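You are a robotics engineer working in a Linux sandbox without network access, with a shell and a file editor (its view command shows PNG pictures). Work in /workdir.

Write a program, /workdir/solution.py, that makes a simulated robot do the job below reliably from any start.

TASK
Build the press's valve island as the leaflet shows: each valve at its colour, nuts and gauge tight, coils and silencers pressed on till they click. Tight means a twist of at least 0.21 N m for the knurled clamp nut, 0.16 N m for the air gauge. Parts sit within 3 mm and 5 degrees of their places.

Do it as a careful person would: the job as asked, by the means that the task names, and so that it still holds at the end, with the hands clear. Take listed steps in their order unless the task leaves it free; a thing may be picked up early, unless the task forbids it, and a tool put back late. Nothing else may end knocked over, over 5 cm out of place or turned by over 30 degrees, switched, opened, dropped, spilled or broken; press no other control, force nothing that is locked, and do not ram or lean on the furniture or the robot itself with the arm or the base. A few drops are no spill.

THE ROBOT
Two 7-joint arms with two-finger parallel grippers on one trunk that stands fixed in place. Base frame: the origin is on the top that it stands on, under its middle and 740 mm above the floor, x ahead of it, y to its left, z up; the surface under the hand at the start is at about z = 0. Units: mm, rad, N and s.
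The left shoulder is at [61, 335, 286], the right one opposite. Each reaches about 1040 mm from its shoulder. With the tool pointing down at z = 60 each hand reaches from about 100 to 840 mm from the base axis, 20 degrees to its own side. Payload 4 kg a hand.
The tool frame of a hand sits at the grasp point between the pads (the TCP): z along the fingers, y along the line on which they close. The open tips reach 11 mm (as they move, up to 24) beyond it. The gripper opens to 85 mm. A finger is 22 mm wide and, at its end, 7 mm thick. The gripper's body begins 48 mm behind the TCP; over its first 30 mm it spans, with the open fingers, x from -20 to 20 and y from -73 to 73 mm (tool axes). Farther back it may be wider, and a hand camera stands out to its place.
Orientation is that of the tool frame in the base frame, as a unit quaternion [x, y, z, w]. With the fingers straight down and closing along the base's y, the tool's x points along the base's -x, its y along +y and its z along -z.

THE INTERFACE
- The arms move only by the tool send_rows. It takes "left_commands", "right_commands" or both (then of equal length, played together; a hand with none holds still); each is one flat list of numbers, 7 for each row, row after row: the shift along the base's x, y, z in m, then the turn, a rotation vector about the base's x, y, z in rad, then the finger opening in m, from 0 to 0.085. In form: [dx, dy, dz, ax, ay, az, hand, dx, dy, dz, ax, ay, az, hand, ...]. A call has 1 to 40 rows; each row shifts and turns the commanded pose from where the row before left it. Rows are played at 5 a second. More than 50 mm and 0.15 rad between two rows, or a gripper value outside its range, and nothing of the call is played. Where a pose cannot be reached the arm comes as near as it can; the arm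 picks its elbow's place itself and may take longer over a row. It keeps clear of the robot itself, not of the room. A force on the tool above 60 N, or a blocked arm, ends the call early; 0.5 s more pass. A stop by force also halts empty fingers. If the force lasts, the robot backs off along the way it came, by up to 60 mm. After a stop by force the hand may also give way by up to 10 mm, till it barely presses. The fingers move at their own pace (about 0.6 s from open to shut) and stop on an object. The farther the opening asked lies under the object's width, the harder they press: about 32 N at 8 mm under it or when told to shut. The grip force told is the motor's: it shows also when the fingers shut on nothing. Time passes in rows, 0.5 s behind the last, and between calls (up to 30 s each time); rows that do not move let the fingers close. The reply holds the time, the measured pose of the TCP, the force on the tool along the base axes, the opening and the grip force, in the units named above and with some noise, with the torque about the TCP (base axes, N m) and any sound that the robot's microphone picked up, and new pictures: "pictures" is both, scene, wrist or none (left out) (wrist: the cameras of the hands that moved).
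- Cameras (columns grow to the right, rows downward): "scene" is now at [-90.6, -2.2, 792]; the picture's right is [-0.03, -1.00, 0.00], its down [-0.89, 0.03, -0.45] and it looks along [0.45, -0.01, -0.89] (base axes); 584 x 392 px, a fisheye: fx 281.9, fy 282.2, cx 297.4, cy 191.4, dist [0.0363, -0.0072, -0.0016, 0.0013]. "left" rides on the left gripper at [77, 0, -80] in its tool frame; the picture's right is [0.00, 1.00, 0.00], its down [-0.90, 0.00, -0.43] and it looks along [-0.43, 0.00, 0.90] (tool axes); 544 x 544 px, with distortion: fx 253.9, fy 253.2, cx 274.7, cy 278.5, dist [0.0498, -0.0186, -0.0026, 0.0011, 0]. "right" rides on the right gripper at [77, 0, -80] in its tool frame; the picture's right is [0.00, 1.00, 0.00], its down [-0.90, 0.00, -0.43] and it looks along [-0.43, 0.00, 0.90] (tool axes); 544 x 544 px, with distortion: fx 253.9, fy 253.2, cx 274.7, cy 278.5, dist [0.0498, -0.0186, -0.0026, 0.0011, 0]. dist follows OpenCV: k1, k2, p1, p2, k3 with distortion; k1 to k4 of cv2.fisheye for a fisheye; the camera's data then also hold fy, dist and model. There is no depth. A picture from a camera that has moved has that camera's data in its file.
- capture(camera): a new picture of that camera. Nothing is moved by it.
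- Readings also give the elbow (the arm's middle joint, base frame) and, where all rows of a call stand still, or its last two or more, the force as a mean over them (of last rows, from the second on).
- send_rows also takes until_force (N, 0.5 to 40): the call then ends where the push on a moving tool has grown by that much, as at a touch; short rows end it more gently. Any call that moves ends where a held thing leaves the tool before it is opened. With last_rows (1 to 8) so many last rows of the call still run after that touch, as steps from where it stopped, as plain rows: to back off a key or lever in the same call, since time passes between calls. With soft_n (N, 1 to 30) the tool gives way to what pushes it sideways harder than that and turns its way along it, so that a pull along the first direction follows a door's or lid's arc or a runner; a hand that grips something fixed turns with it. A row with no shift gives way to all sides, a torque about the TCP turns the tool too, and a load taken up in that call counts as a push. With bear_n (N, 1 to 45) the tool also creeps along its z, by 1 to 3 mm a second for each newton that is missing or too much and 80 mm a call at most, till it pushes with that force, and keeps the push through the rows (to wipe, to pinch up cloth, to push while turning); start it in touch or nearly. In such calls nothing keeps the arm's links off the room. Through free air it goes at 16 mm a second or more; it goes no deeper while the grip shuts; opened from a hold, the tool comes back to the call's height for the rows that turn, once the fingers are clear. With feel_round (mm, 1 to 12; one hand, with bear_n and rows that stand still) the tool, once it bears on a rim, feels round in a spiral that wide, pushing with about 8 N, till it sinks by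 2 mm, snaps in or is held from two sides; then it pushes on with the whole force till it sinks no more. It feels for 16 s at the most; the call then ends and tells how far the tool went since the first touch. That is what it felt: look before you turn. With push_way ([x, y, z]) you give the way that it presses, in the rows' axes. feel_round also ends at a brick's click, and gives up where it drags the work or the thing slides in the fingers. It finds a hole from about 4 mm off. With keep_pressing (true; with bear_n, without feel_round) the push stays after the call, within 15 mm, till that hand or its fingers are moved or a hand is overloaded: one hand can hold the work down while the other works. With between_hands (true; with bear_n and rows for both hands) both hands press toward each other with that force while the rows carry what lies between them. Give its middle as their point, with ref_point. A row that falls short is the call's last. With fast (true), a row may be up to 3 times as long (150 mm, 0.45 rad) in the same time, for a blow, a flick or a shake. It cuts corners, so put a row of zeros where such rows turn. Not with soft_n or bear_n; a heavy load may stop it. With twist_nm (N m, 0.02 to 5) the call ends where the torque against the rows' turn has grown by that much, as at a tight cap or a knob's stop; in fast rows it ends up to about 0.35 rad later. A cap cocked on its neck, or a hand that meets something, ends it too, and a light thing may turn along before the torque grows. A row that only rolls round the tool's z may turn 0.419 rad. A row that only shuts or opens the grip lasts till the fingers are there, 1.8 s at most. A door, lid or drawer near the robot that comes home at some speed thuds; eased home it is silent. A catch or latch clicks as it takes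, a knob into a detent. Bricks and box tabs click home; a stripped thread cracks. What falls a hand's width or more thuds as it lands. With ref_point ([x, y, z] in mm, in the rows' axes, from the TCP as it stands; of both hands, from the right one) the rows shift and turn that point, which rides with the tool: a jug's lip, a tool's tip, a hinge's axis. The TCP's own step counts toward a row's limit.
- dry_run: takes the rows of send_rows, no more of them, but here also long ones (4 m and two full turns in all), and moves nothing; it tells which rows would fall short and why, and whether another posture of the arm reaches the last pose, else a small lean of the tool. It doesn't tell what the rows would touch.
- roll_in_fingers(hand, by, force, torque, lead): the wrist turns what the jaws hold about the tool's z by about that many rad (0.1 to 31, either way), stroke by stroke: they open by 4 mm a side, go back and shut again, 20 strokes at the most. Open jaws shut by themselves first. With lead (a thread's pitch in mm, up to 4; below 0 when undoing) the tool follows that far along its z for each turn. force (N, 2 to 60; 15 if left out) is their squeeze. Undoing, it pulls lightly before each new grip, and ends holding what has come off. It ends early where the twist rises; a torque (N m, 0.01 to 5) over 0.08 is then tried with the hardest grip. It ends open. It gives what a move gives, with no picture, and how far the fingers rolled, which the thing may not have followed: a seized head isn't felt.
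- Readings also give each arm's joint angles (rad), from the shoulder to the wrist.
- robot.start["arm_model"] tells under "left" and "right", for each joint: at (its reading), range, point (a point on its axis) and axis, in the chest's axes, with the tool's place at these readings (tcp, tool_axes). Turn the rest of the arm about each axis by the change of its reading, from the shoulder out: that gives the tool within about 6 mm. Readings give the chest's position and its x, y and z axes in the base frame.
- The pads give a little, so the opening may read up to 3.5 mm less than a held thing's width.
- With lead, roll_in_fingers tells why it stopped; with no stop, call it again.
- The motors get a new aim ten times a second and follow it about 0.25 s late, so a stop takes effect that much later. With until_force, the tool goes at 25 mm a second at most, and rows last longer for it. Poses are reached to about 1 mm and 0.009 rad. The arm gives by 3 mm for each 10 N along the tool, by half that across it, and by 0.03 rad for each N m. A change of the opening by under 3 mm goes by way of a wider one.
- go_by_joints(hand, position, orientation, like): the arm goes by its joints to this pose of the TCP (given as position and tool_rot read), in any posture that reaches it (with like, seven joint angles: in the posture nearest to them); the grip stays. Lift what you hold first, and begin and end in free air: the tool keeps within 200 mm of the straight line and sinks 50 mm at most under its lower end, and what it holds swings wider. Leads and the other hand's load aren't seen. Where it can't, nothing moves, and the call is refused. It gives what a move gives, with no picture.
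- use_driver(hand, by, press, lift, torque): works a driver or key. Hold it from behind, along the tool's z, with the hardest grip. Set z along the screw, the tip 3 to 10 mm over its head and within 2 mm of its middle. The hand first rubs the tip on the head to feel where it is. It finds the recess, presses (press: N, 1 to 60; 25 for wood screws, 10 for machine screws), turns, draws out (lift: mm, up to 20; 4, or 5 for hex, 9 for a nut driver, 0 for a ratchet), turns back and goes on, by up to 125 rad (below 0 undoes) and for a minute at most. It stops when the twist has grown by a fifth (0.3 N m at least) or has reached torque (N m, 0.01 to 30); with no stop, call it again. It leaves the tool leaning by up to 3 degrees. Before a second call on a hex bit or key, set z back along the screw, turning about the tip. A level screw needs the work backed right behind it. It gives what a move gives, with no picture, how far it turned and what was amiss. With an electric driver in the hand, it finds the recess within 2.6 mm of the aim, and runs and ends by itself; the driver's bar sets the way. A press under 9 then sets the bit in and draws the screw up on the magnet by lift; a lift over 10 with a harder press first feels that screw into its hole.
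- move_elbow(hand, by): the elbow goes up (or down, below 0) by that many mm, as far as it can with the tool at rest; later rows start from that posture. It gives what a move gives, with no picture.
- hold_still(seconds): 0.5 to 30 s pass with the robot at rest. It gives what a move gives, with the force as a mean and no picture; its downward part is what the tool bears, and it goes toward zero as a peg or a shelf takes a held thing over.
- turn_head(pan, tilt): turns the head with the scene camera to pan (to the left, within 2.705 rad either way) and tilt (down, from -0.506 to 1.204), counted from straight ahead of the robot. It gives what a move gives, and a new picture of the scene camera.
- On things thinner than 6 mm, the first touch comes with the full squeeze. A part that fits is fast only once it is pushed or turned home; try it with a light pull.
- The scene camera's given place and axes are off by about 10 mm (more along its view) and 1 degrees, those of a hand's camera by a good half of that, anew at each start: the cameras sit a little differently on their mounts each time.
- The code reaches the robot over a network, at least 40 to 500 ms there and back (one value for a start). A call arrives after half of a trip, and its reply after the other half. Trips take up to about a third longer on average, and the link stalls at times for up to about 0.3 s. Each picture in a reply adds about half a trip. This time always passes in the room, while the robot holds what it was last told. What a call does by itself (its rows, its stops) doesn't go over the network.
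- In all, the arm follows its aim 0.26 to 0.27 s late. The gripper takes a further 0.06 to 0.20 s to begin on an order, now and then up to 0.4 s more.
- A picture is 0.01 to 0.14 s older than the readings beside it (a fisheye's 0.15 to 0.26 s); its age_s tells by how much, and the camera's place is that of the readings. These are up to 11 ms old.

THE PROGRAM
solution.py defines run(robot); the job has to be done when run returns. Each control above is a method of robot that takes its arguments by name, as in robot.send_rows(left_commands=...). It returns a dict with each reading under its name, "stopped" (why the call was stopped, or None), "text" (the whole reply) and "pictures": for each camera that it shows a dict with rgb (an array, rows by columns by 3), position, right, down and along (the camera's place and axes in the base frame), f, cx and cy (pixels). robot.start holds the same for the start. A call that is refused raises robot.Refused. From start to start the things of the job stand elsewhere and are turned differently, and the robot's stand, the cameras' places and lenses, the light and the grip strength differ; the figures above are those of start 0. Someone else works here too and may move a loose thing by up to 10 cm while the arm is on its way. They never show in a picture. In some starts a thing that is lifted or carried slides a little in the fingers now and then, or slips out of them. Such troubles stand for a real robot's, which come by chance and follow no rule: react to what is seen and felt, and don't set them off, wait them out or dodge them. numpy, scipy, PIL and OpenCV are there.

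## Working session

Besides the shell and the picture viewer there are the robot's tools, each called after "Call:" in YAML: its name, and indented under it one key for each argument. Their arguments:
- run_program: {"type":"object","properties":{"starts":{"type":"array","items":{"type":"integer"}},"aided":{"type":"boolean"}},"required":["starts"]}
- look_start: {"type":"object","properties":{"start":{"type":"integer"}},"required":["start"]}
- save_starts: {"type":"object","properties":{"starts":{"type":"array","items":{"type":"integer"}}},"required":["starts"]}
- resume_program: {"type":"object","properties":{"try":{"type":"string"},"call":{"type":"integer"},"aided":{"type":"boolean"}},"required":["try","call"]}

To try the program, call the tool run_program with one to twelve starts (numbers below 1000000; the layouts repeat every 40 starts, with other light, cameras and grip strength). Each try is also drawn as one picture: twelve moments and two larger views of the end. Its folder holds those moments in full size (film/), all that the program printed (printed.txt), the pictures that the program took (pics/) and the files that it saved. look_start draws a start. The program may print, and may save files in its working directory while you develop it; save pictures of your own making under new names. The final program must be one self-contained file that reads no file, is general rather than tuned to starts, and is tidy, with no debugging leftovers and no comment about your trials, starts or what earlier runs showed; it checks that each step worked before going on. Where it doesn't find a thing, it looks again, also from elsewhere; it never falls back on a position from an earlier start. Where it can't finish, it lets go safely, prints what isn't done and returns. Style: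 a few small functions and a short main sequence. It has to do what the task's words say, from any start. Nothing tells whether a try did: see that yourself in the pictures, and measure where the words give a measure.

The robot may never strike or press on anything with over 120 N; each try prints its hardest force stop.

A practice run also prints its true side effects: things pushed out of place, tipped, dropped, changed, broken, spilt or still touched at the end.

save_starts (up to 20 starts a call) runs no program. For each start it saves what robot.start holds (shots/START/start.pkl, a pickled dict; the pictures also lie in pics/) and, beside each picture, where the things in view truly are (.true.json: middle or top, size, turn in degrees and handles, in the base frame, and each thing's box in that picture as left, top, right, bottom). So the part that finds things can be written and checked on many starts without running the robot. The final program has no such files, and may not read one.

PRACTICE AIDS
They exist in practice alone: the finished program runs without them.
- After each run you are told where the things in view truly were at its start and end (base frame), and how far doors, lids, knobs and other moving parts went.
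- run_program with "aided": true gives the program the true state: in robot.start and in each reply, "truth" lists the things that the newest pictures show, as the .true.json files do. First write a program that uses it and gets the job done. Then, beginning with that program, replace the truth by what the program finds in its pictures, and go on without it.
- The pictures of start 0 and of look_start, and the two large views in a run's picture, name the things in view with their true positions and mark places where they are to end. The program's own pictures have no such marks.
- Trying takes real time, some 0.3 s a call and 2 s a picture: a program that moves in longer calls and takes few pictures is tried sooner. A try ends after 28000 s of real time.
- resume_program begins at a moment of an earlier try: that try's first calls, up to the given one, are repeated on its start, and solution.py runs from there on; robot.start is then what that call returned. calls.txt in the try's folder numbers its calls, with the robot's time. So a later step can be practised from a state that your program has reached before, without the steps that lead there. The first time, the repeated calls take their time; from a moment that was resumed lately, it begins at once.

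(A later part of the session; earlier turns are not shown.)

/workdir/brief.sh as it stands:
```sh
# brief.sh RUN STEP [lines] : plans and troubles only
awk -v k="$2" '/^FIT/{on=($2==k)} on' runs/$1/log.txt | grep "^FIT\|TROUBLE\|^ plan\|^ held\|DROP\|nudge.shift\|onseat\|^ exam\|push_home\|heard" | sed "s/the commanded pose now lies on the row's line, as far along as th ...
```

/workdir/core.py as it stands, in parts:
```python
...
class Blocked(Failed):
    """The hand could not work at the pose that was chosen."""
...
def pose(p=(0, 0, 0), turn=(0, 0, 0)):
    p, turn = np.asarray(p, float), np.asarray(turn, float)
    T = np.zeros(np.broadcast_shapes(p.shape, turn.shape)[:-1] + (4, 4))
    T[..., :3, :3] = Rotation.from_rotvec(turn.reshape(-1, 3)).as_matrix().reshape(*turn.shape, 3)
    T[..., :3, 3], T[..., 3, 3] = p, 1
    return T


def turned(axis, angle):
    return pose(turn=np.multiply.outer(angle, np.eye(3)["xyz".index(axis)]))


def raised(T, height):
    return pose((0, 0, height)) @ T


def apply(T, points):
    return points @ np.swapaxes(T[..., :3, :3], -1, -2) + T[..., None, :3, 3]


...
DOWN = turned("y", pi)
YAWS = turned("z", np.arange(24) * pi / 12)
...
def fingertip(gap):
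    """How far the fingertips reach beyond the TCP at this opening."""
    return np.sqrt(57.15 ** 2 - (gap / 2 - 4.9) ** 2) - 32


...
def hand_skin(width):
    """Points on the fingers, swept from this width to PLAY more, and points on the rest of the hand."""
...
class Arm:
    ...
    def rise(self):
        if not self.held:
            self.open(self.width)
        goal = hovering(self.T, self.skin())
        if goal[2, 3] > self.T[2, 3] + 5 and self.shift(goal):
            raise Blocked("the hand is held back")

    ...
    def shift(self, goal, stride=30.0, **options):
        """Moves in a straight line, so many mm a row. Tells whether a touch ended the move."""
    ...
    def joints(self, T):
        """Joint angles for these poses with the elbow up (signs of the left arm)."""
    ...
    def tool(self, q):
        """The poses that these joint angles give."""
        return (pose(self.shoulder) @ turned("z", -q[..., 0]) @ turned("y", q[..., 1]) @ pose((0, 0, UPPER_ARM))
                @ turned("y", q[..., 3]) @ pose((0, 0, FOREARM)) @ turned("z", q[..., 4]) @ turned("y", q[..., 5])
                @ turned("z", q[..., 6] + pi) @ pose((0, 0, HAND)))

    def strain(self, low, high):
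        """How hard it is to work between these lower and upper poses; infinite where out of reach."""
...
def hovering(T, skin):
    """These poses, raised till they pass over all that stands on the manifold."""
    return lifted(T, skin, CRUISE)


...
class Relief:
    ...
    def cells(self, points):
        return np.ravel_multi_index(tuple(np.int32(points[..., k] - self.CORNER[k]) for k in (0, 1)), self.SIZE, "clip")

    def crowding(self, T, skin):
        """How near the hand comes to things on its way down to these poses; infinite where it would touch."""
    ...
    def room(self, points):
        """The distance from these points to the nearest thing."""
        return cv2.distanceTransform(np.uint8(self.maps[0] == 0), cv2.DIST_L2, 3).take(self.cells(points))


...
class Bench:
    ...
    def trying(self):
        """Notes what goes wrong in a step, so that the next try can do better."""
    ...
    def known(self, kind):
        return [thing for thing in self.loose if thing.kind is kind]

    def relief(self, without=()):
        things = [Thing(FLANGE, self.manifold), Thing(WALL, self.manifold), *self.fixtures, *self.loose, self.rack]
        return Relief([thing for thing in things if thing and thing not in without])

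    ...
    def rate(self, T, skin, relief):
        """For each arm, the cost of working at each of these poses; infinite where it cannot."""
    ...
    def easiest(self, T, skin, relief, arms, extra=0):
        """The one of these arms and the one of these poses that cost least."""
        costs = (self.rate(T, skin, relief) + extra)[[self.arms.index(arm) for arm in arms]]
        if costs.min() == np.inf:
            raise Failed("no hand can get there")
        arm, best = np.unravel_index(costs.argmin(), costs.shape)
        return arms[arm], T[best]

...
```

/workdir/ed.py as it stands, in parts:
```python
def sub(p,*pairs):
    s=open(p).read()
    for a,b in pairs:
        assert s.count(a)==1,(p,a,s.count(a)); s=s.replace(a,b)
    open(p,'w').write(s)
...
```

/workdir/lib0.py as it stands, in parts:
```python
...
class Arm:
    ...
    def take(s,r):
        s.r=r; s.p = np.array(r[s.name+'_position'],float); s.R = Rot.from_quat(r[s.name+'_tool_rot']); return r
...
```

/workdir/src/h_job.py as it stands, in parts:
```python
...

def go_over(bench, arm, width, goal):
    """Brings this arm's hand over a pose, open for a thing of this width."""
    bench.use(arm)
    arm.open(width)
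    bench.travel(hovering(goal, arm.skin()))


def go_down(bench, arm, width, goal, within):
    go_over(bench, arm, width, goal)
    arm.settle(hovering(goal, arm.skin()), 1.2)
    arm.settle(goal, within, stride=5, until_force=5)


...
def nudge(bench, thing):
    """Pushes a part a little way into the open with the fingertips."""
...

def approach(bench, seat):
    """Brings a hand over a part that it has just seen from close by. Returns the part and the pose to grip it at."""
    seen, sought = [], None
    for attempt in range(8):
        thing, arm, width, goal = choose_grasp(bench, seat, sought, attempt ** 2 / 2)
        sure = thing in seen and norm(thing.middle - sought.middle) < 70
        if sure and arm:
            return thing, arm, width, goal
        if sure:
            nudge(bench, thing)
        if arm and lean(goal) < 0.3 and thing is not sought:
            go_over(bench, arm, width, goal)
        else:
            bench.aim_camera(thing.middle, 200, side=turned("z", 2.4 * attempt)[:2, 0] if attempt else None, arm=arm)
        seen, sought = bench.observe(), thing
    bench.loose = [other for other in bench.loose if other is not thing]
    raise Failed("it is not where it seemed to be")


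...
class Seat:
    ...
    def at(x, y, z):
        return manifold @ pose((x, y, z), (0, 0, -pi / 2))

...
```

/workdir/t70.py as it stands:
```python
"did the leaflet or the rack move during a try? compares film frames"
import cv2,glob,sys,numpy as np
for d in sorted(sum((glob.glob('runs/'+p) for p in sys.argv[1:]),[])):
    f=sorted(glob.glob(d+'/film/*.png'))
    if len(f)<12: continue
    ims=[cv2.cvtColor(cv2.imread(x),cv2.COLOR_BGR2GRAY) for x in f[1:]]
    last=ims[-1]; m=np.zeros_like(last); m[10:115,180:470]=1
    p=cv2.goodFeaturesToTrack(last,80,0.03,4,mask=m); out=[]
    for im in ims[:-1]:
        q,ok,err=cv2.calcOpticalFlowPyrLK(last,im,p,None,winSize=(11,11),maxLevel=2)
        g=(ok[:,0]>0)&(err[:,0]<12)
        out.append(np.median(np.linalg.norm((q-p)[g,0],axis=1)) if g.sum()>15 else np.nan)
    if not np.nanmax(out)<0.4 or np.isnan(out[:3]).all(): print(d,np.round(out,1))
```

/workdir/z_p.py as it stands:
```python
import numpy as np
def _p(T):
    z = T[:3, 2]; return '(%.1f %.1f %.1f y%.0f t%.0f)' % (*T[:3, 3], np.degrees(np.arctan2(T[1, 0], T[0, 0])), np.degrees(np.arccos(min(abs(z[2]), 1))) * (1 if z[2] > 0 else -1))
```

Call:
run_program:
  starts: [163,140,144,145,146,147,148,149,132,138,142,143]

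```text
start 163: the program ran to its end; ended at 1461 s after 405 calls; force stops 0; side effects: none; picture: runs/034_start163/film.png
truly, at the start (base frame, mm): throttle plate middle [403.0, -64.0, 6.0], turned 122.0 degrees; blue valve middle [280.0, 292.0, 24.0], turned 94.0 degrees; throttle plate middle [342.0, 392.0, 6.0], turned -172.0 degrees; red valve middle [374.0, 254.0, 24.0], turned 87.0 degrees; throttle plate middle [93.0, 204.0, 6.0], turned -171.0 degrees; green valve middle [407.0, 401.0, 24.0], turned 28.0 degrees; throttle plate middle [299.0, 495.0, 6.0], turned -169.0 degrees; yellow valve middle [397.0, 310.0, 24.0], turned 115.0 degrees; black clamp bar middle [544.0, 341.0, 5.0], turned 123.0 degrees; black coil middle [185.0, -257.0, 16.0], turned 80.0 degrees; black coil middle [232.0, -351.0, 16.0], turned -108.0 degrees; black coil middle [310.0, -388.0, 16.0], turned 8.0 degrees; black coil middle [260.0, -403.0, 16.0], turned -35.0 degrees; knurled clamp nut middle [389.0, -125.0, 7.0], turned -27.0 degrees; white silencer middle [449.0, -254.0, 24.0], turned -33.0 degrees; knurled clamp nut middle [525.0, -365.0, 7.0], turned -52.0 degrees
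truly, at the end (base frame, mm): blue valve middle [275.0, 60.0, 70.0], turned -90.0 degrees; throttle plate middle [275.0, -20.0, 40.0], turned 90.0 degrees; red valve middle [275.0, 20.0, 70.0], turned -90.0 degrees; throttle plate middle [275.0, 21.0, 40.0], turned 90.0 degrees; green valve middle [275.0, -20.0, 70.0], turned -90.0 degrees; throttle plate middle [275.0, -60.0, 40.0], turned 90.0 degrees; yellow valve middle [275.0, -60.0, 70.0], turned -90.0 degrees; black clamp bar middle [261.0, 1.0, 79.0], turned 90.0 degrees; black coil middle [289.0, 20.0, 90.0], turned 109.0 degrees; black coil middle [289.0, -20.0, 90.0], turned -109.0 degrees; black coil middle [289.0, 60.0, 90.0], turned 8.0 degrees; black coil middle [289.0, -60.0, 90.0], turned -95.0 degrees; knurled clamp nut middle [261.0, 100.0, 91.0], turned 126.0 degrees; white silencer middle [300.0, -158.0, 60.0], turned -93.0 degrees; knurled clamp nut middle [261.0, -100.0, 91.0], turned -82.0 degrees; white silencer middle [250.0, -158.0, 60.0], turned -34.0 degrees
The valve island is built.
18 fitted ['1:#77 no hand can get there']
sim 1461 s, real 1444 s, cpu 77 s, calls 405

start 140: the program ran to its end; ended at 1769 s after 444 calls; force stops 0; side effects: none; picture: runs/034_start140/film.png
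truly, at the start (base frame, mm): throttle plate middle [384.0, 389.0, 6.0], turned -91.0 degrees; blue valve middle [312.0, 451.0, 24.0], turned 169.0 degrees; throttle plate middle [431.0, 312.0, 6.0], turned -2.0 degrees; red valve middle [244.0, 413.0, 24.0], turned 136.0 degrees; throttle plate middle [115.0, 620.0, 6.0], turned 153.0 degrees; throttle plate middle [368.0, 609.0, 6.0], turned -18.0 degrees; yellow valve middle [322.0, 531.0, 24.0], turned -92.0 degrees; black clamp bar middle [559.0, 433.0, 5.0], turned 12.0 degrees; black coil middle [146.0, -26.0, 16.0], turned 32.0 degrees; black coil middle [177.0, -155.0, 16.0], turned 19.0 degrees; black coil middle [283.0, -190.0, 16.0], turned 43.0 degrees; black coil middle [204.0, -262.0, 16.0], turned -23.0 degrees; knurled clamp nut middle [300.0, -102.0, 7.0], turned 110.0 degrees; white silencer middle [433.0, 23.0, 24.0], turned 150.0 degrees; knurled clamp nut middle [455.0, -179.0, 7.0], turned -31.0 degrees; white silencer middle [386.0, -168.0, 24.0], turned -108.0 degrees
truly, at the end (base frame, mm): blue valve middle [275.0, 210.0, 70.0], turned -89.0 degrees; red valve middle [276.0, 170.0, 70.0], turned -91.0 degrees; green valve middle [275.0, 130.0, 70.0], turned -90.0 degrees; throttle plate middle [275.0, 90.0, 40.0], turned -90.0 degrees; yellow valve middle [276.0, 90.0, 70.0], turned -90.0 degrees; black clamp bar middle [262.0, 150.0, 79.0], turned -90.0 degrees; black coil middle [289.0, 210.0, 90.0], turned -28.0 degrees; black coil middle [289.0, 130.0, 90.0], turned 109.0 degrees; black coil middle [290.0, 170.0, 90.0], turned 118.0 degrees; black coil middle [290.0, 90.0, 90.0], turned -39.0 degrees; knurled clamp nut middle [261.0, 50.0, 91.0], turned 72.0 degrees; white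 silencer middle [300.0, -8.0, 60.0], turned 165.0 degrees; knurled clamp nut middle [261.0, 250.0, 91.0], turned 107.0 degrees; white silencer middle [250.0, -8.0, 60.0], turned -137.0 degrees; air gauge middle [275.0, 305.0, 54.0], turned 52.0 degrees
The valve island is built.
18 fitted ['6:#174 no hand can get there', '11:#309 it does not screw home', '11:#310 it does not sit right', '11:#326 it does not screw home', '11:#327 it does not sit right']
sim 1769 s, real 1785 s, cpu 88 s, calls 444

start 144: the program ran to its end; ended at 1616 s after 471 calls; force stops 0; side effects: none; picture: runs/034_start144/film.png
truly, at the start (base frame, mm): throttle plate middle [340.0, -18.0, 6.0], turned -167.0 degrees; blue valve middle [199.0, 442.0, 24.0], turned -160.0 degrees; throttle plate middle [207.0, 663.0, 6.0], turned 105.0 degrees; red valve middle [422.0, 199.0, 24.0], turned -29.0 degrees; throttle plate middle [112.0, 543.0, 6.0], turned 124.0 degrees; green valve middle [366.0, 491.0, 24.0], turned -125.0 degrees; throttle plate middle [27.0, 196.0, 6.0], turned -27.0 degrees; yellow valve middle [349.0, 403.0, 24.0], turned -107.0 degrees; black clamp bar middle [459.0, 493.0, 5.0], turned -80.0 degrees; black coil middle [87.0, -102.0, 16.0], turned -151.0 degrees; black coil middle [159.0, -167.0, 16.0], turned -80.0 degrees; black coil middle [239.0, -194.0, 16.0], turned -40.0 degrees; black coil middle [183.0, -413.0, 16.0], turned 87.0 degrees; knurled clamp nut middle [455.0, -45.0, 7.0], turned 44.0 degrees; white silencer middle [343.0, -88.0, 24.0], turned -76.0 degrees; knurled clamp nut middle [472.0, -263.0, 7.0], turned -70.0 degrees
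truly, at the end (base frame, mm): blue valve middle [225.0, 160.0, 70.0], turned -89.0 degrees; red valve middle [226.0, 120.0, 70.0], turned -91.0 degrees; throttle plate middle [225.0, 81.0, 40.0], turned -90.0 degrees; green valve middle [225.0, 81.0, 70.0], turned -90.0 degrees; throttle plate middle [224.0, 40.0, 40.0], turned 90.0 degrees; yellow valve middle [224.0, 40.0, 70.0], turned -90.0 degrees; black clamp bar middle [211.0, 100.0, 79.0], turned -90.0 degrees; black coil middle [239.0, 81.0, 90.0], turned 165.0 degrees; black coil middle [240.0, 120.0, 90.0], turned -4.0 degrees; black coil middle [239.0, 161.0, 90.0], turned -70.0 degrees; black coil middle [238.0, 39.0, 90.0], turned 57.0 degrees; knurled clamp nut middle [211.0, 0.0, 91.0], turned 68.0 degrees; white silencer middle [200.0, -58.0, 60.0], turned -46.0 degrees; knurled clamp nut middle [211.0, 200.0, 91.0], turned 19.0 degrees; white silencer middle [250.0, -58.0, 60.0], turned -14.0 degrees; air gauge middle [225.0, 255.0, 54.0], turned -14.0 degrees
The valve island is built.
18 fitted ['0:#72 it does not sit right', '5:#182 it slipped out of the fingers']
sim 1616 s, real 1600 s, cpu 81 s, calls 471

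start 145: the program ran to its end; ended at 1545 s after 459 calls; force stops 0; side effects: none; picture: runs/034_start145/film.png
truly, at the start (base frame, mm): throttle plate middle [550.0, 471.0, 6.0], turned -76.0 degrees; blue valve middle [277.0, 492.0, 24.0], turned -88.0 degrees; throttle plate middle [110.0, 581.0, 6.0], turned -91.0 degrees; red valve middle [319.0, 426.0, 24.0], turned 58.0 degrees; throttle plate middle [275.0, 583.0, 6.0], turned 109.0 degrees; green valve middle [359.0, 713.0, 24.0], turned -158.0 degrees; yellow valve middle [424.0, 490.0, 24.0], turned -19.0 degrees; black clamp bar middle [414.0, 266.0, 5.0], turned 111.0 degrees; black coil middle [241.0, -129.0, 16.0], turned -64.0 degrees; black coil middle [110.0, -82.0, 16.0], turned 111.0 degrees; black coil middle [181.0, -120.0, 16.0], turned -91.0 degrees; black coil middle [109.0, -243.0, 16.0], turned -168.0 degrees; knurled clamp nut middle [395.0, -3.0, 7.0], turned -156.0 degrees; white silencer middle [383.0, -123.0, 24.0], turned 159.0 degrees; knurled clamp nut middle [491.0, -192.0, 7.0], turned -46.0 degrees; white silencer middle [326.0, -173.0, 24.0], turned 145.0 degrees
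truly, at the end (base frame, mm): blue valve middle [275.0, 210.0, 70.0], turned -90.0 degrees; red valve middle [275.0, 170.0, 70.0], turned -90.0 degrees; green valve middle [275.0, 130.0, 70.0], turned -90.0 degrees; throttle plate middle [275.0, 90.0, 40.0], turned 90.0 degrees; yellow valve middle [275.0, 90.0, 70.0], turned -90.0 degrees; black clamp bar middle [261.0, 150.0, 79.0], turned 90.0 degrees; black coil middle [289.0, 170.0, 90.0], turned 11.0 degrees; black coil middle [289.0, 130.0, 90.0], turned -174.0 degrees; black coil middle [289.0, 210.0, 90.0], turned 14.0 degrees; black coil middle [289.0, 90.0, 90.0], turned 88.0 degrees; knurled clamp nut middle [261.0, 50.0, 91.0], turned -169.0 degrees; white silencer middle [250.0, -8.0, 60.0], turned 100.0 degrees; knurled clamp nut middle [261.0, 250.0, 91.0], turned 65.0 degrees; white silencer middle [300.0, -8.0, 60.0], turned 145.0 degrees; air gauge middle [275.0, 305.0, 54.0], turned 39.0 degrees
The valve island is built.
18 fitted ['0:#68 it does not sit right', '4:#153 the hand met something', '4:#164 no hand can get there', '11:#333 it does not screw home', '11:#334 it does not sit right', '13:#374 no hand can get there']
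sim 1544 s, real 1552 s, cpu 87 s, calls 459

start 146: the program ran to its end; ended at 1492 s after 447 calls; force stops 0; side effects: none; picture: runs/034_start146/film.png
truly, at the start (base frame, mm): throttle plate middle [455.0, 51.0, 6.0], turned 0.0 degrees; blue valve middle [560.0, 344.0, 24.0], turned -124.0 degrees; throttle plate middle [178.0, 406.0, 6.0], turned -167.0 degrees; red valve middle [412.0, 182.0, 24.0], turned -104.0 degrees; throttle plate middle [296.0, 259.0, 6.0], turned -11.0 degrees; green valve middle [435.0, 385.0, 24.0], turned -82.0 degrees; throttle plate middle [218.0, 267.0, 6.0], turned 41.0 degrees; yellow valve middle [405.0, 270.0, 24.0], turned 49.0 degrees; black clamp bar middle [495.0, 263.0, 5.0], turned -90.0 degrees; black coil middle [160.0, -233.0, 16.0], turned 63.0 degrees; black coil middle [288.0, -369.0, 16.0], turned 174.0 degrees; black coil middle [161.0, -375.0, 16.0], turned 138.0 degrees; knurled clamp nut middle [557.0, -272.0, 7.0], turned -38.0 degrees; white silencer middle [386.0, -227.0, 24.0], turned 28.0 degrees; knurled clamp nut middle [435.0, -256.0, 7.0], turned -123.0 degrees; white silencer middle [285.0, -296.0, 24.0], turned 155.0 degrees
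truly, at the end (base frame, mm): blue valve middle [275.0, 10.0, 70.0], turned -90.0 degrees; throttle plate middle [275.0, -110.0, 40.0], turned 90.0 degrees; red valve middle [276.0, -31.0, 70.0], turned -90.0 degrees; green valve middle [275.0, -70.0, 70.0], turned -90.0 degrees; yellow valve middle [275.0, -110.0, 70.0], turned -90.0 degrees; black clamp bar middle [261.0, -51.0, 79.0], turned -90.0 degrees; black coil middle [289.0, 10.0, 90.0], turned 138.0 degrees; black coil middle [290.0, -31.0, 90.0], turned 54.0 degrees; black coil middle [289.0, -70.0, 90.0], turned 63.0 degrees; black coil middle [289.0, -110.0, 90.0], turned -85.0 degrees; knurled clamp nut middle [261.0, -150.0, 91.0], turned 9.0 degrees; white silencer middle [300.0, -208.0, 60.0], turned 13.0 degrees; knurled clamp nut middle [261.0, 50.0, 91.0], turned -107.0 degrees; white silencer middle [250.0, -208.0, 60.0], turned 138.0 degrees; air gauge middle [275.0, 105.0, 54.0], turned 37.0 degrees
The valve island is built.
18 fitted ['4:#131 no hand can get there', '11:#312 it does not screw home', '11:#313 it does not sit right', '15:#386 no hand can get there']
sim 1492 s, real 1482 s, cpu 83 s, calls 447

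start 147: the program ran to its end; ended at 1777 s after 468 calls; force stops 0; side effects: none; picture: runs/034_start147/film.png
truly, at the start (base frame, mm): throttle plate middle [165.0, 308.0, 6.0], turned -150.0 degrees; blue valve middle [439.0, 439.0, 24.0], turned -70.0 degrees; throttle plate middle [459.0, 162.0, 6.0], turned 9.0 degrees; red valve middle [393.0, 297.0, 24.0], turned -33.0 degrees; throttle plate middle [266.0, 569.0, 6.0], turned -114.0 degrees; yellow valve middle [335.0, 419.0, 24.0], turned -111.0 degrees; black clamp bar middle [574.0, 387.0, 5.0], turned 135.0 degrees; black coil middle [121.0, -59.0, 16.0], turned -48.0 degrees; black coil middle [171.0, -249.0, 16.0], turned -116.0 degrees; black coil middle [268.0, -211.0, 16.0], turned -132.0 degrees; black coil middle [241.0, -434.0, 16.0], turned -74.0 degrees; knurled clamp nut middle [414.0, -160.0, 7.0], turned 58.0 degrees; white silencer middle [215.0, -245.0, 24.0], turned -77.0 degrees; knurled clamp nut middle [479.0, -285.0, 7.0], turned -90.0 degrees; white silencer middle [302.0, -268.0, 8.0], turned -85.0 degrees; air gauge middle [355.0, -335.0, 28.0], turned -90.0 degrees
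truly, at the end (base frame, mm): throttle plate middle [275.0, 30.0, 40.0], turned -90.0 degrees; blue valve middle [275.0, 110.0, 70.0], turned -91.0 degrees; throttle plate middle [276.0, 111.0, 40.0], turned 90.0 degrees; red valve middle [275.0, 70.0, 70.0], turned -90.0 degrees; throttle plate middle [275.0, 70.0, 40.0], turned 90.0 degrees; green valve middle [274.0, 31.0, 70.0], turned -90.0 degrees; throttle plate middle [275.0, -10.0, 40.0], turned 91.0 degrees; yellow valve middle [275.0, -10.0, 70.0], turned -90.0 degrees; black clamp bar middle [262.0, 49.0, 79.0], turned 90.0 degrees; black coil middle [289.0, 110.0, 90.0], turned -32.0 degrees; black coil middle [289.0, -10.0, 90.0], turned -57.0 degrees; black coil middle [288.0, 31.0, 90.0], turned -29.0 degrees; black coil middle [289.0, 70.0, 90.0], turned 1.0 degrees; knurled clamp nut middle [261.0, 150.0, 91.0], turned 149.0 degrees; white silencer middle [300.0, -108.0, 60.0], turned -106.0 degrees; knurled clamp nut middle [261.0, -50.0, 91.0], turned -23.0 degrees
The valve island is built.
18 fitted ['2:#102 no hand can get there', '4:#157 no hand can get there', '4:#161 it slipped out of the fingers', '17:#437 no hand can get there']
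sim 1777 s, real 1716 s, cpu 93 s, calls 468

start 148: the program ran to its end; ended at 1731 s after 478 calls; force stops 0; side effects: none; picture: runs/034_start148/film.png
truly, at the start (base frame, mm): throttle plate middle [390.0, 53.0, 6.0], turned -69.0 degrees; blue valve middle [324.0, 415.0, 24.0], turned 56.0 degrees; throttle plate middle [177.0, 267.0, 6.0], turned -12.0 degrees; red valve middle [424.0, 197.0, 24.0], turned 96.0 degrees; throttle plate middle [358.0, 176.0, 6.0], turned 7.0 degrees; green valve middle [410.0, 426.0, 24.0], turned -99.0 degrees; throttle plate middle [269.0, 316.0, 6.0], turned 61.0 degrees; yellow valve middle [362.0, 315.0, 24.0], turned -5.0 degrees; black clamp bar middle [569.0, 451.0, 5.0], turned 39.0 degrees; black coil middle [192.0, -214.0, 16.0], turned -171.0 degrees; black coil middle [272.0, -209.0, 16.0], turned -65.0 degrees; black coil middle [249.0, -363.0, 16.0], turned 55.0 degrees; black coil middle [201.0, -414.0, 16.0], turned -79.0 degrees; knurled clamp nut middle [468.0, -268.0, 7.0], turned -98.0 degrees; white silencer middle [444.0, -135.0, 24.0], turned -156.0 degrees; knurled clamp nut middle [439.0, -215.0, 7.0], turned 179.0 degrees
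truly, at the end (base frame, mm): throttle plate middle [275.0, -9.0, 40.0], turned -90.0 degrees; blue valve middle [275.0, 110.0, 70.0], turned -90.0 degrees; red valve middle [276.0, 70.0, 70.0], turned -90.0 degrees; green valve middle [275.0, 30.0, 70.0], turned -90.0 degrees; yellow valve middle [274.0, -10.0, 70.0], turned -90.0 degrees; black clamp bar middle [261.0, 49.0, 79.0], turned -90.0 degrees; black coil middle [290.0, 70.0, 90.0], turned -107.0 degrees; black coil middle [289.0, 110.0, 90.0], turned -65.0 degrees; black coil middle [289.0, 30.0, 90.0], turned -5.0 degrees; black coil middle [288.0, -10.0, 90.0], turned -80.0 degrees; knurled clamp nut middle [261.0, -50.0, 91.0], turned -37.0 degrees; white silencer middle [300.0, -108.0, 60.0], turned -140.0 degrees; knurled clamp nut middle [261.0, 150.0, 91.0], turned 125.0 degrees; white silencer middle [250.0, -108.0, 60.0], turned -105.0 degrees; air gauge middle [275.0, 205.0, 54.0], turned -17.0 degrees
The valve island is built.
18 fitted ['0:#76 it does not sit right', '3:#128 it has been moved', '3:#137 no hand can get there', '4:#175 it slipped out of the fingers', '5:#208 it slipped out of the fingers']
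sim 1731 s, real 1681 s, cpu 89 s, calls 478

start 149: the program ran to its end; ended at 1691 s after 505 calls; force stops 0; side effects: none; picture: runs/034_start149/film.png
truly, at the start (base frame, mm): throttle plate middle [429.0, 157.0, 6.0], turned 1.0 degrees; blue valve middle [547.0, 421.0, 24.0], turned -147.0 degrees; throttle plate middle [174.0, 186.0, 6.0], turned -29.0 degrees; red valve middle [303.0, 383.0, 24.0], turned -91.0 degrees; throttle plate middle [187.0, 284.0, 6.0], turned 9.0 degrees; green valve middle [309.0, 458.0, 24.0], turned 97.0 degrees; yellow valve middle [441.0, 391.0, 24.0], turned -169.0 degrees; black clamp bar middle [361.0, 270.0, 5.0], turned -5.0 degrees; black coil middle [206.0, -184.0, 16.0], turned 43.0 degrees; black coil middle [240.0, -281.0, 16.0], turned -135.0 degrees; black coil middle [177.0, -288.0, 16.0], turned -74.0 degrees; black coil middle [260.0, -345.0, 16.0], turned -25.0 degrees; knurled clamp nut middle [552.0, -170.0, 7.0], turned -145.0 degrees; white silencer middle [331.0, -116.0, 28.0], turned -51.0 degrees; knurled clamp nut middle [458.0, -319.0, 7.0], turned -136.0 degrees; white silencer middle [401.0, -200.0, 8.0], turned -87.0 degrees
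truly, at the end (base frame, mm): throttle plate middle [275.0, 70.0, 40.0], turned -90.0 degrees; blue valve middle [275.0, 110.0, 70.0], turned -90.0 degrees; red valve middle [275.0, 70.0, 70.0], turned -90.0 degrees; throttle plate middle [275.0, 31.0, 40.0], turned -90.0 degrees; green valve middle [275.0, 30.0, 70.0], turned -90.0 degrees; throttle plate middle [276.0, -10.0, 40.0], turned -90.0 degrees; yellow valve middle [275.0, -10.0, 70.0], turned -90.0 degrees; black clamp bar middle [261.0, 49.0, 79.0], turned -90.0 degrees; black coil middle [289.0, 110.0, 90.0], turned -9.0 degrees; black coil middle [289.0, 70.0, 90.0], turned -45.0 degrees; black coil middle [289.0, -10.0, 90.0], turned -9.0 degrees; black coil middle [289.0, 30.0, 90.0], turned 101.0 degrees; knurled clamp nut middle [261.0, 150.0, 91.0], turned -155.0 degrees; white silencer middle [250.0, -108.0, 60.0], turned -66.0 degrees; knurled clamp nut middle [261.0, -50.0, 91.0], turned -55.0 degrees; white silencer middle [300.0, -108.0, 60.0], turned -15.0 degrees
The valve island is built.
18 fitted ['2:#98 it slipped out of the fingers', '4:#147 no hand can get there', '11:#330 it does not screw home', '11:#331 it does not sit right', '14:#380 it slipped out of the fingers', '14:#393 no hand can get there', '14:#396 it slipped out of the fingers', '17:#481 it has been moved']
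sim 1691 s, real 1709 s, cpu 100 s, calls 505

start 132: the program ran to its end; ended at 1487 s after 422 calls; force stops 0; side effects: none; picture: runs/034_start132/film.png
truly, at the start (base frame, mm): throttle plate middle [277.0, 342.0, 6.0], turned -35.0 degrees; blue valve middle [246.0, 412.0, 24.0], turned 54.0 degrees; throttle plate middle [118.0, 259.0, 6.0], turned 175.0 degrees; red valve middle [275.0, 242.0, 24.0], turned 88.0 degrees; throttle plate middle [157.0, 25.0, 6.0], turned 164.0 degrees; green valve middle [443.0, 480.0, 24.0], turned -154.0 degrees; throttle plate middle [409.0, 226.0, 6.0], turned 107.0 degrees; yellow valve middle [270.0, 282.0, 24.0], turned -87.0 degrees; black clamp bar middle [466.0, 263.0, 5.0], turned -90.0 degrees; black coil middle [279.0, -316.0, 16.0], turned -136.0 degrees; black coil middle [157.0, -358.0, 16.0], turned 168.0 degrees; black coil middle [231.0, -428.0, 16.0], turned -137.0 degrees; black coil middle [260.0, -556.0, 16.0], turned 18.0 degrees; knurled clamp nut middle [393.0, -259.0, 7.0], turned -15.0 degrees; white silencer middle [452.0, -321.0, 24.0], turned 81.0 degrees; knurled clamp nut middle [445.0, -413.0, 7.0], turned 101.0 degrees
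truly, at the end (base frame, mm): blue valve middle [276.0, 11.0, 70.0], turned -90.0 degrees; red valve middle [275.0, -29.0, 70.0], turned -90.0 degrees; green valve middle [275.0, -70.0, 70.0], turned -90.0 degrees; yellow valve middle [275.0, -110.0, 70.0], turned -90.0 degrees; black clamp bar middle [261.0, -50.0, 79.0], turned -90.0 degrees; black coil middle [289.0, -29.0, 90.0], turned -91.0 degrees; black coil middle [289.0, -110.0, 90.0], turned 93.0 degrees; black coil middle [288.0, -70.0, 90.0], turned -62.0 degrees; black coil middle [290.0, 11.0, 90.0], turned -162.0 degrees; knurled clamp nut middle [261.0, 50.0, 91.0], turned 56.0 degrees; white silencer middle [250.0, -208.0, 60.0], turned 66.0 degrees; knurled clamp nut middle [261.0, -150.0, 91.0], turned 71.0 degrees; white silencer middle [300.0, -208.0, 60.0], turned 113.0 degrees; air gauge middle [275.0, 105.0, 54.0], turned 113.0 degrees
The valve island is built.
18 fitted []
sim 1486 s, real 1475 s, cpu 76 s, calls 422

start 138: the program ran to its end; ended at 1708 s after 492 calls; force stops 0; side effects: none; picture: runs/034_start138/film.png
truly, at the start (base frame, mm): throttle plate middle [466.0, 17.0, 6.0], turned -81.0 degrees; throttle plate middle [151.0, 358.0, 6.0], turned 126.0 degrees; red valve middle [501.0, 278.0, 24.0], turned -169.0 degrees; throttle plate middle [537.0, 457.0, 6.0], turned 133.0 degrees; green valve middle [293.0, 548.0, 24.0], turned -61.0 degrees; throttle plate middle [346.0, 341.0, 6.0], turned -43.0 degrees; yellow valve middle [357.0, 436.0, 24.0], turned 157.0 degrees; black clamp bar middle [469.0, 456.0, 5.0], turned 91.0 degrees; black coil middle [160.0, -29.0, 16.0], turned -97.0 degrees; black coil middle [366.0, -113.0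, 16.0], turned 168.0 degrees; black coil middle [181.0, -296.0, 16.0], turned 168.0 degrees; black coil middle [211.0, -418.0, 16.0], turned -62.0 degrees; knurled clamp nut middle [506.0, -34.0, 7.0], turned -103.0 degrees; white silencer middle [304.0, -165.0, 8.0], turned -88.0 degrees; knurled clamp nut middle [500.0, -180.0, 7.0], turned 22.0 degrees; white silencer middle [249.0, -234.0, 24.0], turned 174.0 degrees
truly, at the end (base frame, mm): blue valve middle [275.0, 160.0, 70.0], turned -90.0 degrees; throttle plate middle [275.0, 41.0, 40.0], turned -90.0 degrees; red valve middle [275.0, 120.0, 70.0], turned -89.0 degrees; green valve middle [275.0, 80.0, 70.0], turned -90.0 degrees; yellow valve middle [275.0, 40.0, 70.0], turned -90.0 degrees; black clamp bar middle [261.0, 99.0, 79.0], turned 90.0 degrees; black coil middle [289.0, 160.0, 90.0], turned -141.0 degrees; black coil middle [289.0, 120.0, 90.0], turned -177.0 degrees; black coil middle [289.0, 80.0, 90.0], turned -103.0 degrees; black coil middle [289.0, 40.0, 90.0], turned -77.0 degrees; knurled clamp nut middle [261.0, 0.0, 91.0], turned -117.0 degrees; white silencer middle [250.0, -58.0, 60.0], turned -149.0 degrees; knurled clamp nut middle [261.0, 200.0, 91.0], turned 23.0 degrees; white silencer middle [300.0, -58.0, 60.0], turned -141.0 degrees; air gauge middle [275.0, 255.0, 54.0], turned -84.0 degrees
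The valve island is built.
18 fitted ['1:#76 it has been moved', '4:#143 no hand can get there', '4:#160 it slipped out of the fingers', '6:#215 it slipped out of the fingers', '6:#228 it slipped out of the fingers']
sim 1708 s, real 1661 s, cpu 93 s, calls 492

start 142: the program ran to its end; ended at 1233 s after 371 calls; force stops 0; side effects: none; picture: runs/034_start142/film.png
truly, at the start (base frame, mm): throttle plate middle [320.0, 417.0, 6.0], turned 8.0 degrees; blue valve middle [506.0, 489.0, 24.0], turned 101.0 degrees; throttle plate middle [194.0, 525.0, 6.0], turned 63.0 degrees; red valve middle [366.0, 296.0, 24.0], turned -116.0 degrees; throttle plate middle [566.0, 337.0, 6.0], turned -41.0 degrees; green valve middle [402.0, 579.0, 24.0], turned 66.0 degrees; throttle plate middle [109.0, 218.0, 6.0], turned 115.0 degrees; yellow valve middle [414.0, 350.0, 24.0], turned 93.0 degrees; black clamp bar middle [149.0, 428.0, 5.0], turned 6.0 degrees; black coil middle [190.0, -190.0, 16.0], turned -10.0 degrees; black coil middle [115.0, -246.0, 16.0], turned 142.0 degrees; black coil middle [234.0, -229.0, 16.0], turned -125.0 degrees; black coil middle [176.0, -354.0, 16.0], turned -46.0 degrees; knurled clamp nut middle [391.0, -124.0, 7.0], turned 48.0 degrees; white silencer middle [416.0, -236.0, 24.0], turned -91.0 degrees; knurled clamp nut middle [460.0, -301.0, 7.0], turned 33.0 degrees
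truly, at the end (base frame, mm): throttle plate middle [275.0, 110.0, 40.0], turned -90.0 degrees; blue valve middle [506.0, 489.0, 24.0], turned 101.0 degrees; throttle plate middle [276.0, 30.0, 40.0], turned 90.0 degrees; red valve middle [366.0, 296.0, 24.0], turned -116.0 degrees; throttle plate middle [276.0, 70.0, 40.0], turned -90.0 degrees; green valve middle [402.0, 579.0, 24.0], turned 66.0 degrees; throttle plate middle [85.0, 282.0, 6.0], turned 100.0 degrees; yellow valve middle [414.0, 350.0, 24.0], turned 93.0 degrees; black clamp bar middle [149.0, 428.0, 5.0], turned 6.0 degrees; black coil middle [190.0, -190.0, 16.0], turned -10.0 degrees; black coil middle [115.0, -246.0, 16.0], turned 142.0 degrees; black coil middle [234.0, -229.0, 16.0], turned -125.0 degrees; black coil middle [176.0, -354.0, 16.0], turned -46.0 degrees; knurled clamp nut middle [391.0, -124.0, 7.0], turned 48.0 degrees; knurled clamp nut middle [460.0, -301.0, 7.0], turned 33.0 degrees; air gauge middle [275.0, 205.0, 54.0], turned 22.0 degrees
Stopped: the throttle plate: no hand can get there. Not fitted: throttle plate, blue valve, red valve, green valve, yellow valve, clamp bar, clamp nut, clamp nut, clamp nut, coil, coil, coil, coil, silencer, silencer
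4 fitted ['1:#77 it has been moved', '3:#132 no hand can get there', '4:#165 no hand can get there', '4:#169 no hand can get there', '4:#170 no hand can get there', '4:#171 no hand can get there', '4:#172 no hand can get there', '4:#173 no hand can get there', '4:#264 no hand can get there', '4:#265 no hand can get there', '4:#266 no hand can get there', '4:#267 no hand can get there']
sim 1233 s, real 1211 s, cpu 139 s, calls 371

start 143: the program ran to its end; ended at 1496 s after 410 calls; force stops 0; side effects: none; picture: runs/034_start143/film.png
truly, at the start (base frame, mm): throttle plate middle [413.0, 102.0, 6.0], turned 27.0 degrees; blue valve middle [337.0, 456.0, 24.0], turned -116.0 degrees; throttle plate middle [511.0, 47.0, 6.0], turned 53.0 degrees; red valve middle [411.0, 283.0, 24.0], turned 114.0 degrees; throttle plate middle [172.0, 361.0, 6.0], turned 58.0 degrees; green valve middle [407.0, 559.0, 24.0], turned 46.0 degrees; throttle plate middle [158.0, 255.0, 6.0], turned -62.0 degrees; yellow valve middle [321.0, 371.0, 24.0], turned -60.0 degrees; black clamp bar middle [564.0, 406.0, 5.0], turned -37.0 degrees; black coil middle [416.0, -141.0, 16.0], turned 152.0 degrees; black coil middle [279.0, -259.0, 16.0], turned 143.0 degrees; black coil middle [279.0, -314.0, 16.0], turned -79.0 degrees; knurled clamp nut middle [446.0, -18.0, 7.0], turned -89.0 degrees; white silencer middle [386.0, -52.0, 24.0], turned -12.0 degrees; knurled clamp nut middle [461.0, -303.0, 7.0], turned 74.0 degrees; white silencer middle [355.0, -270.0, 28.0], turned -90.0 degrees
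truly, at the end (base frame, mm): throttle plate middle [275.0, 110.0, 40.0], turned 90.0 degrees; blue valve middle [275.0, 110.0, 70.0], turned -89.0 degrees; throttle plate middle [274.0, 70.0, 40.0], turned 90.0 degrees; red valve middle [275.0, 70.0, 70.0], turned -90.0 degrees; throttle plate middle [275.0, -10.0, 40.0], turned 90.0 degrees; green valve middle [275.0, 30.0, 70.0], turned -89.0 degrees; throttle plate middle [275.0, 30.0, 40.0], turned -90.0 degrees; yellow valve middle [275.0, -10.0, 70.0], turned -90.0 degrees; black clamp bar middle [261.0, 50.0, 79.0], turned -90.0 degrees; black coil middle [289.0, 111.0, 90.0], turned 152.0 degrees; black coil middle [289.0, 30.0, 90.0], turned 173.0 degrees; black coil middle [289.0, 70.0, 90.0], turned -34.0 degrees; black coil middle [289.0, -10.0, 90.0], turned 60.0 degrees; knurled clamp nut middle [261.0, 150.0, 91.0], turned -84.0 degrees; white silencer middle [300.0, -108.0, 60.0], turned -14.0 degrees; knurled clamp nut middle [261.0, -50.0, 91.0], turned 63.0 degrees
The valve island is built.
18 fitted ['1:#81 it slipped out of the fingers', '1:#92 it slipped out of the fingers']
sim 1496 s, real 1513 s, cpu 85 s, calls 410
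```

```bash
cd /workdir; cp -r src src_034; sh brief.sh 034_start142 1 12; sh brief.sh 034_start142 4 14; grep -n "plate [0-9]*,2[0-9][0-9] " runs/034_start142/log.txt | grep -o "^[0-9]*:\|plate \(8\|9\|10\|11\)[0-9],2[0-9][0-9] t[0-9]* q[0-9.]*" | tr '\n' ' ' | cut -c1-700; echo; grep -B2 "hand met something" runs/034_start145/log.txt | cut -c1-150; python3 t70.py '034_*'; python3 -c "
import cv2,glob,numpy as np
f=sorted(glob.glob('runs/034_start142/film/*.png'))
ims=[cv2.putText(cv2.resize(cv2.imread(x)[170:330,110:330],None,fx=2.5,fy=2.5,interpolation=cv2.INTER_CUBIC),x.split('/')[-1],(5,20),0,.5,(0,255,255),1) for x in (f[2],f[-1])]
cv2.imwrite('pics/m.png',np.hstack(ims))
"
```

```text
FIT 1 plate call 71 t 313
 plan plate (109.1 218.0 0.1 y115 t0) q1.00 right w 56 (109.1 218.0 22.4 y-65 t-0)
 exam (109.1 218.0 0.1 y115 t0) q0.00 moved [0.0, 0.0, 0.0]
TROUBLE Blocked it has been moved
 plan plate (320.7 416.7 0.1 y8 t0) q1.00 left w 56 (320.7 416.7 22.4 y8 t-0)
 exam (320.3 416.9 0.1 y8 t0) q1.00 moved [-0.5, 0.2, 0.0]
 held (274.5 109.8 125.0 y-90 t0) q1.00 in hand [-0.0, -0.1, 15.9]
   #97 388s l push_home.shift n19 until=4 (275.6 108.1 76.7 y-90 t-0) F[0, 0, 0] g56.1 TOUCH
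   #98 394s l insert.push_home n3 bear_=8 feel_=3 (275.1 109.8 55.7 y-90 t-0) F[0, 0, 1] g56.1 gain, or is held from two sides; the commande
 held (275.4 109.8 33.9 y-90 t0) q0.97 in hand [-0.1, -0.2, 15.8]
 onseat [0, 0, -0.4]
FIT 4 plate call 158 t 533
 plan plate (84.6 282.3 0.1 y100 t0) q0.88 NO GRASP
TROUBLE Failed no hand can get there
 plan plate (84.7 282.3 0.1 y100 t0) q0.87 NO GRASP
TROUBLE Failed no hand can get there
 plan plate (84.8 282.4 0.1 y100 t0) q0.87 NO GRASP
TROUBLE Failed no hand can get there
 plan plate (84.7 282.3 0.1 y100 t0) q0.87 NO GRASP
TROUBLE Failed no hand can get there
 plan plate (84.8 282.3 0.1 y100 t0) q0.87 NO GRASP
TROUBLE Failed no hand can get there
 plan plate (84.8 282.3 0.1 y100 t0) q0.87 NO GRASP
TROUBLE Failed no hand can get there
 plan plate (84.7 282.3 0.1 y100 t0) q0.87 NO GRASP
43: plate 108,218 t0 q1.00 49: plate 109,216 t0 q0.99 96: plate 109,217 t0 q1.00 223: plate 84,282 t0 q0.88 231: plate 84,282 t0 q0.87 236: plate 84,282 t0 q0.87 241: plate 84,282 t0 q0.87 246: plate 84,282 t0 q0.87 251: plate 84,282 t0 q0.87 256: plate 85,282 t0 q0.87 259: plate 84,282 t0 q0.87 262: plate 85,281 t0 q0.88 287: plate 85,282 t0 q0.84 373: plate 84,282 t0 q0.87 378: plate 84,282 t0 q0.87 383: plate 84,282 t0 q0.87 388: plate 84,282 t0 q0.87 393: plate 84,282 t0 q0.87 398: plate 84,282 t0 q0.87 403: plate 84,282 t0 q0.87 409: plate 85,282 t0 q0.88 412: plate 84,282 t0 q0.90 425: plate 85,280 t0 q0.90 437: plate 84,281 t0 q0.88 526: plate 84,282 t0 q0.87 531: plate 84,282 t0 q0.8

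   #152 477s l travel.swing n0  (124.4 418.1 148.7 y37 t-30) F[-1, 0, 0] g66.4 q[-0.8, 0.3, -0.0, 2.4, 0.1, 1.0, 0.1] 
   #153 483s l settle.shift n25 until=5 (124.2 417.5 32.0 y36 t-30) F[0, 0, 1] g66.4 the commanded pose now lies on the row's line, as far along as th
TROUBLE Blocked the hand met something
```

View /workdir/pics/m.png

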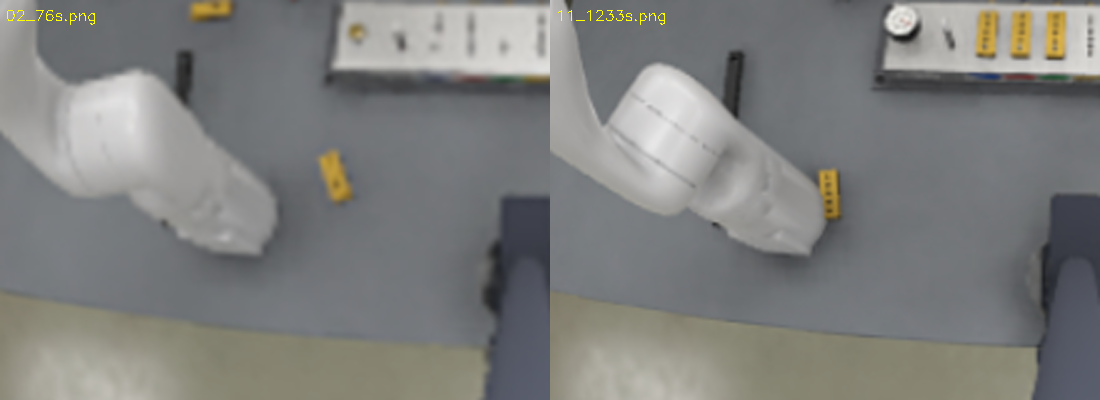

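```bash
cd /workdir; python3 - <<'E'
from ed import sub
sub('src/h_job.py',
('''def approach(bench, seat):''','''def drag(bench, thing):
    """Draws a part a little way into the open, with the fingertips' edge pressed on its top."""
    skin, others, kind = hand_skin(0), bench.relief(without=[thing]), thing.kind
    way = YAWS[others.room(thing.middle + 45 * YAWS[:, :3, 0]).argmax(), :3, 0]
    spots = apply(thing.T, kind.middle + (kind.half - 8).clip(0) * np.r_[np.eye(3), -np.eye(3)])
    spots[:, 2] = apply(thing.T, kind.corners)[:, 2].max() + 5
    T = (pose(spots)[:, None] @ SLANTS).reshape(-1, 4, 4)
    costs = bench.rate(pose(45 * way) @ T, skin, others).min(0) - others.room(T[:, :3, 3]).clip(0, 50) / 4
    arm, goal = bench.easiest(T, skin, others, bench.arms, costs)
    go_down(bench, arm, 0, goal, 1.5)
    if not arm.shift(raised(goal, 4 - spots[0, 2]), 1.5, until_force=3):
        raise Blocked("the fingertips do not meet it")
    thing.quality = 0.4
    bench.shunned.append((arm, goal))
    arm.shift(pose(45 * way) @ arm.T, 3, bear_n=6, push_way=[0, 0, -1])
    arm.rise()


def dislodge(bench, thing):
    """Brings out a part that no hand can grip where it lies."""
    with bench.trying():
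        nudge(bench, thing)
        return
    drag(bench, thing)


def approach(bench, seat):'''),
('''        if sure:
            nudge(bench, thing)''','''        if sure:
            dislodge(bench, thing)'''),
('''

def go_over(''','''SLANTS = (YAWS[:, None, None] @ turned("y", radians([[15], [30], [45], [60]])) @ DOWN
          @ pose((11, 0, -fingertip(0))) @ YAWS[::12]).reshape(-1, 4, 4)


def go_over('''))
E
sh build.sh; awk 'length>120' src/[a-s]_*.py; grep -n -B4 -A4 "^SLANTS" src/h_job.py; cat > t74.py <<'E'
from rv import *
from z_p import _p
b,v=at('034_start142',170)
t=[t for t in b.known(S.PLATE)][0]; print(t.middle)
for a in b.arms:
    def swing(s,q,a=a): a.T=a.tool(q)
    def settle(g,*x,a=a,**kw):
        a.T=g
        if kw: print(' ',a.name,_p(g),g[:3,2].round(1),list(kw))
        return kw.get('until_force')==3
    a.swing,a.settle,a.shift,a.set_fingers,a.lift_elbow=swing,settle,settle,lambda o:None,lambda:None
for k in range(3):
    with b.trying(): S.dislodge(b,t)
    print(b.trouble)
E
time python3 t74.py; sh build.sh 5 034_start142 4
```

```text
78-
79-SPOTS = level_grid(np.arange(130, 560, 30), np.arange(-420, 421, 35), 0).reshape(-1, 3)
80-UNMOVED, SLIDING, SWINGING = np.array([[0.05, 0.05, slide, 0, swing, 0.002]
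81-                                       for slide, swing in ((0.05, 0.002), (3, 0.002), (3, 0.1))])
82:SLANTS = (YAWS[:, None, None] @ turned("y", radians([[15], [30], [45], [60]])) @ DOWN
83-          @ pose((11, 0, -fingertip(0))) @ YAWS[::12]).reshape(-1, 4, 4)
84-
85-
86-def go_over(bench, arm, width, goal):
[ 84.7 282.3   6.1]
no hand can get there
no hand can get there
no hand can get there
real	0m3.684s
user	0m3.404s
sys	0m0.479s
resume at call 158
```

```bash
cd /workdir; cat > t75.py <<'E'
from rv import *
from z_p import _p
from core import *
b,v=at('034_start142',170)
thing=b.known(S.PLATE)[0]
skin, others, kind = hand_skin(0), b.relief(without=[thing]), thing.kind
way = YAWS[others.room(thing.middle + 45 * YAWS[:, :3, 0]).argmax(), :3, 0]
spots = apply(thing.T, kind.middle + (kind.half - 8).clip(0) * np.r_[np.eye(3), -np.eye(3)])
spots[:, 2] = apply(thing.T, kind.corners)[:, 2].max() + 5
print(way,spots,others.room(spots))
T = (pose(spots)[:, None] @ SLANTS).reshape(-1, 4, 4)
c=others.crowding(T,skin)<np.inf; print(c.sum())
for a in b.arms:
    s=a.strain(T,hovering(T,skin))<np.inf; print(a.name,s.sum(),(s&c).sum())
    for X in T[s&c][:12]: print('   ',_p(X),X[:3,2].round(1),a.joints(X),a.strain(pose(45*way)@X[None],hovering(pose(45*way)@X[None],skin)))
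for X in T[c][::12]: print(_p(X),X[:3,2].round(1),[a.joints(X) for a in b.arms])
E
python3 t75.py
```

```text
[ 0.3 -1.   0. ] [[ 84.3 285.   17.2]
 [ 65.3 279.   17.2]
 [ 84.7 282.3  17.2]
 [ 85.2 279.6  17.2]
 [104.2 285.7  17.2]
 [ 84.7 282.3  17.2]] [ 1.   1.9  3.3  6.4 13.3  3.3]
0
left 109 0
right 394 0
```

```bash
cd /workdir; cat >> t75.py <<'E'
print([(t.kind.name,t.middle) for t in b.loose if norm(t.middle-thing.middle)<150])
n=[]
for X in T:
    h=[]
    for pts,m in zip(skin,others.maps):
        P=apply(X,pts); bad=m.take(others.cells(P))>P[:,2]-1.4; h+=[(p,q,z) for p,q,z in zip(P[bad],pts[bad],m.take(others.cells(P))[bad])]
    n.append((len(h),X,h))
for k,X,h in sorted(n,key=lambda x:x[0])[:5]: print(k,_p(X),X[:3,2],h[:2])
E
python3 t75.py | tail -6
```

```text
[('throttle plate', array([ 84.7, 282.3,   6.1]))]
2 (112.2 271.8 39.2 y120 t-60) [-0.4  0.7 -0.5] [(array([ 87.9, 289. ,  36.3]), array([ 11. , -12.5,  24.9]), np.int16(700)), (array([ 90. , 290.2,  36.3]), array([ 11. , -10. ,  24.9]), np.int16(700))]
2 (115.6 274.3 39.2 y135 t-60) [-0.6  0.6 -0.5] [(array([259.9, 183.8,  71.6]), array([ -55.,   38., -160.]), np.int16(71)), (array([257.7, 149. ,  97.1]), array([ -44.4,   11.9, -192.7]), np.int16(96))]
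6 (108.4 270.2 39.2 y105 t-60) [-0.2  0.8 -0.5] [(array([ 89.8, 291. ,  32.4]), array([  6.6, -12.5,  24.9]), np.int16(700)), (array([ 91.8, 291.9,  33.1]), array([  7.3, -10.4,  24.9]), np.int16(700))]
8 (118.1 277.7 39.2 y150 t-60) [-0.7  0.4 -0.5] [(array([100.9, 302. ,  36.3]), array([11. , 12.5, 24.9]), np.int16(700)), (array([262. , 194.6,  71.6]), array([ -55.,    0., -160.]), np.int16(72))]
9 (119.7 281.5 39.2 y165 t-60) [-0.8  0.2 -0.5] [(array([ 98.9, 300.1,  32.4]), array([ 6.6, 12.5, 24.9]), np.int16(700)), (array([ 95.5, 295.8,  36.3]), array([11. ,  7.5, 24.9]), np.int16(700))]
```

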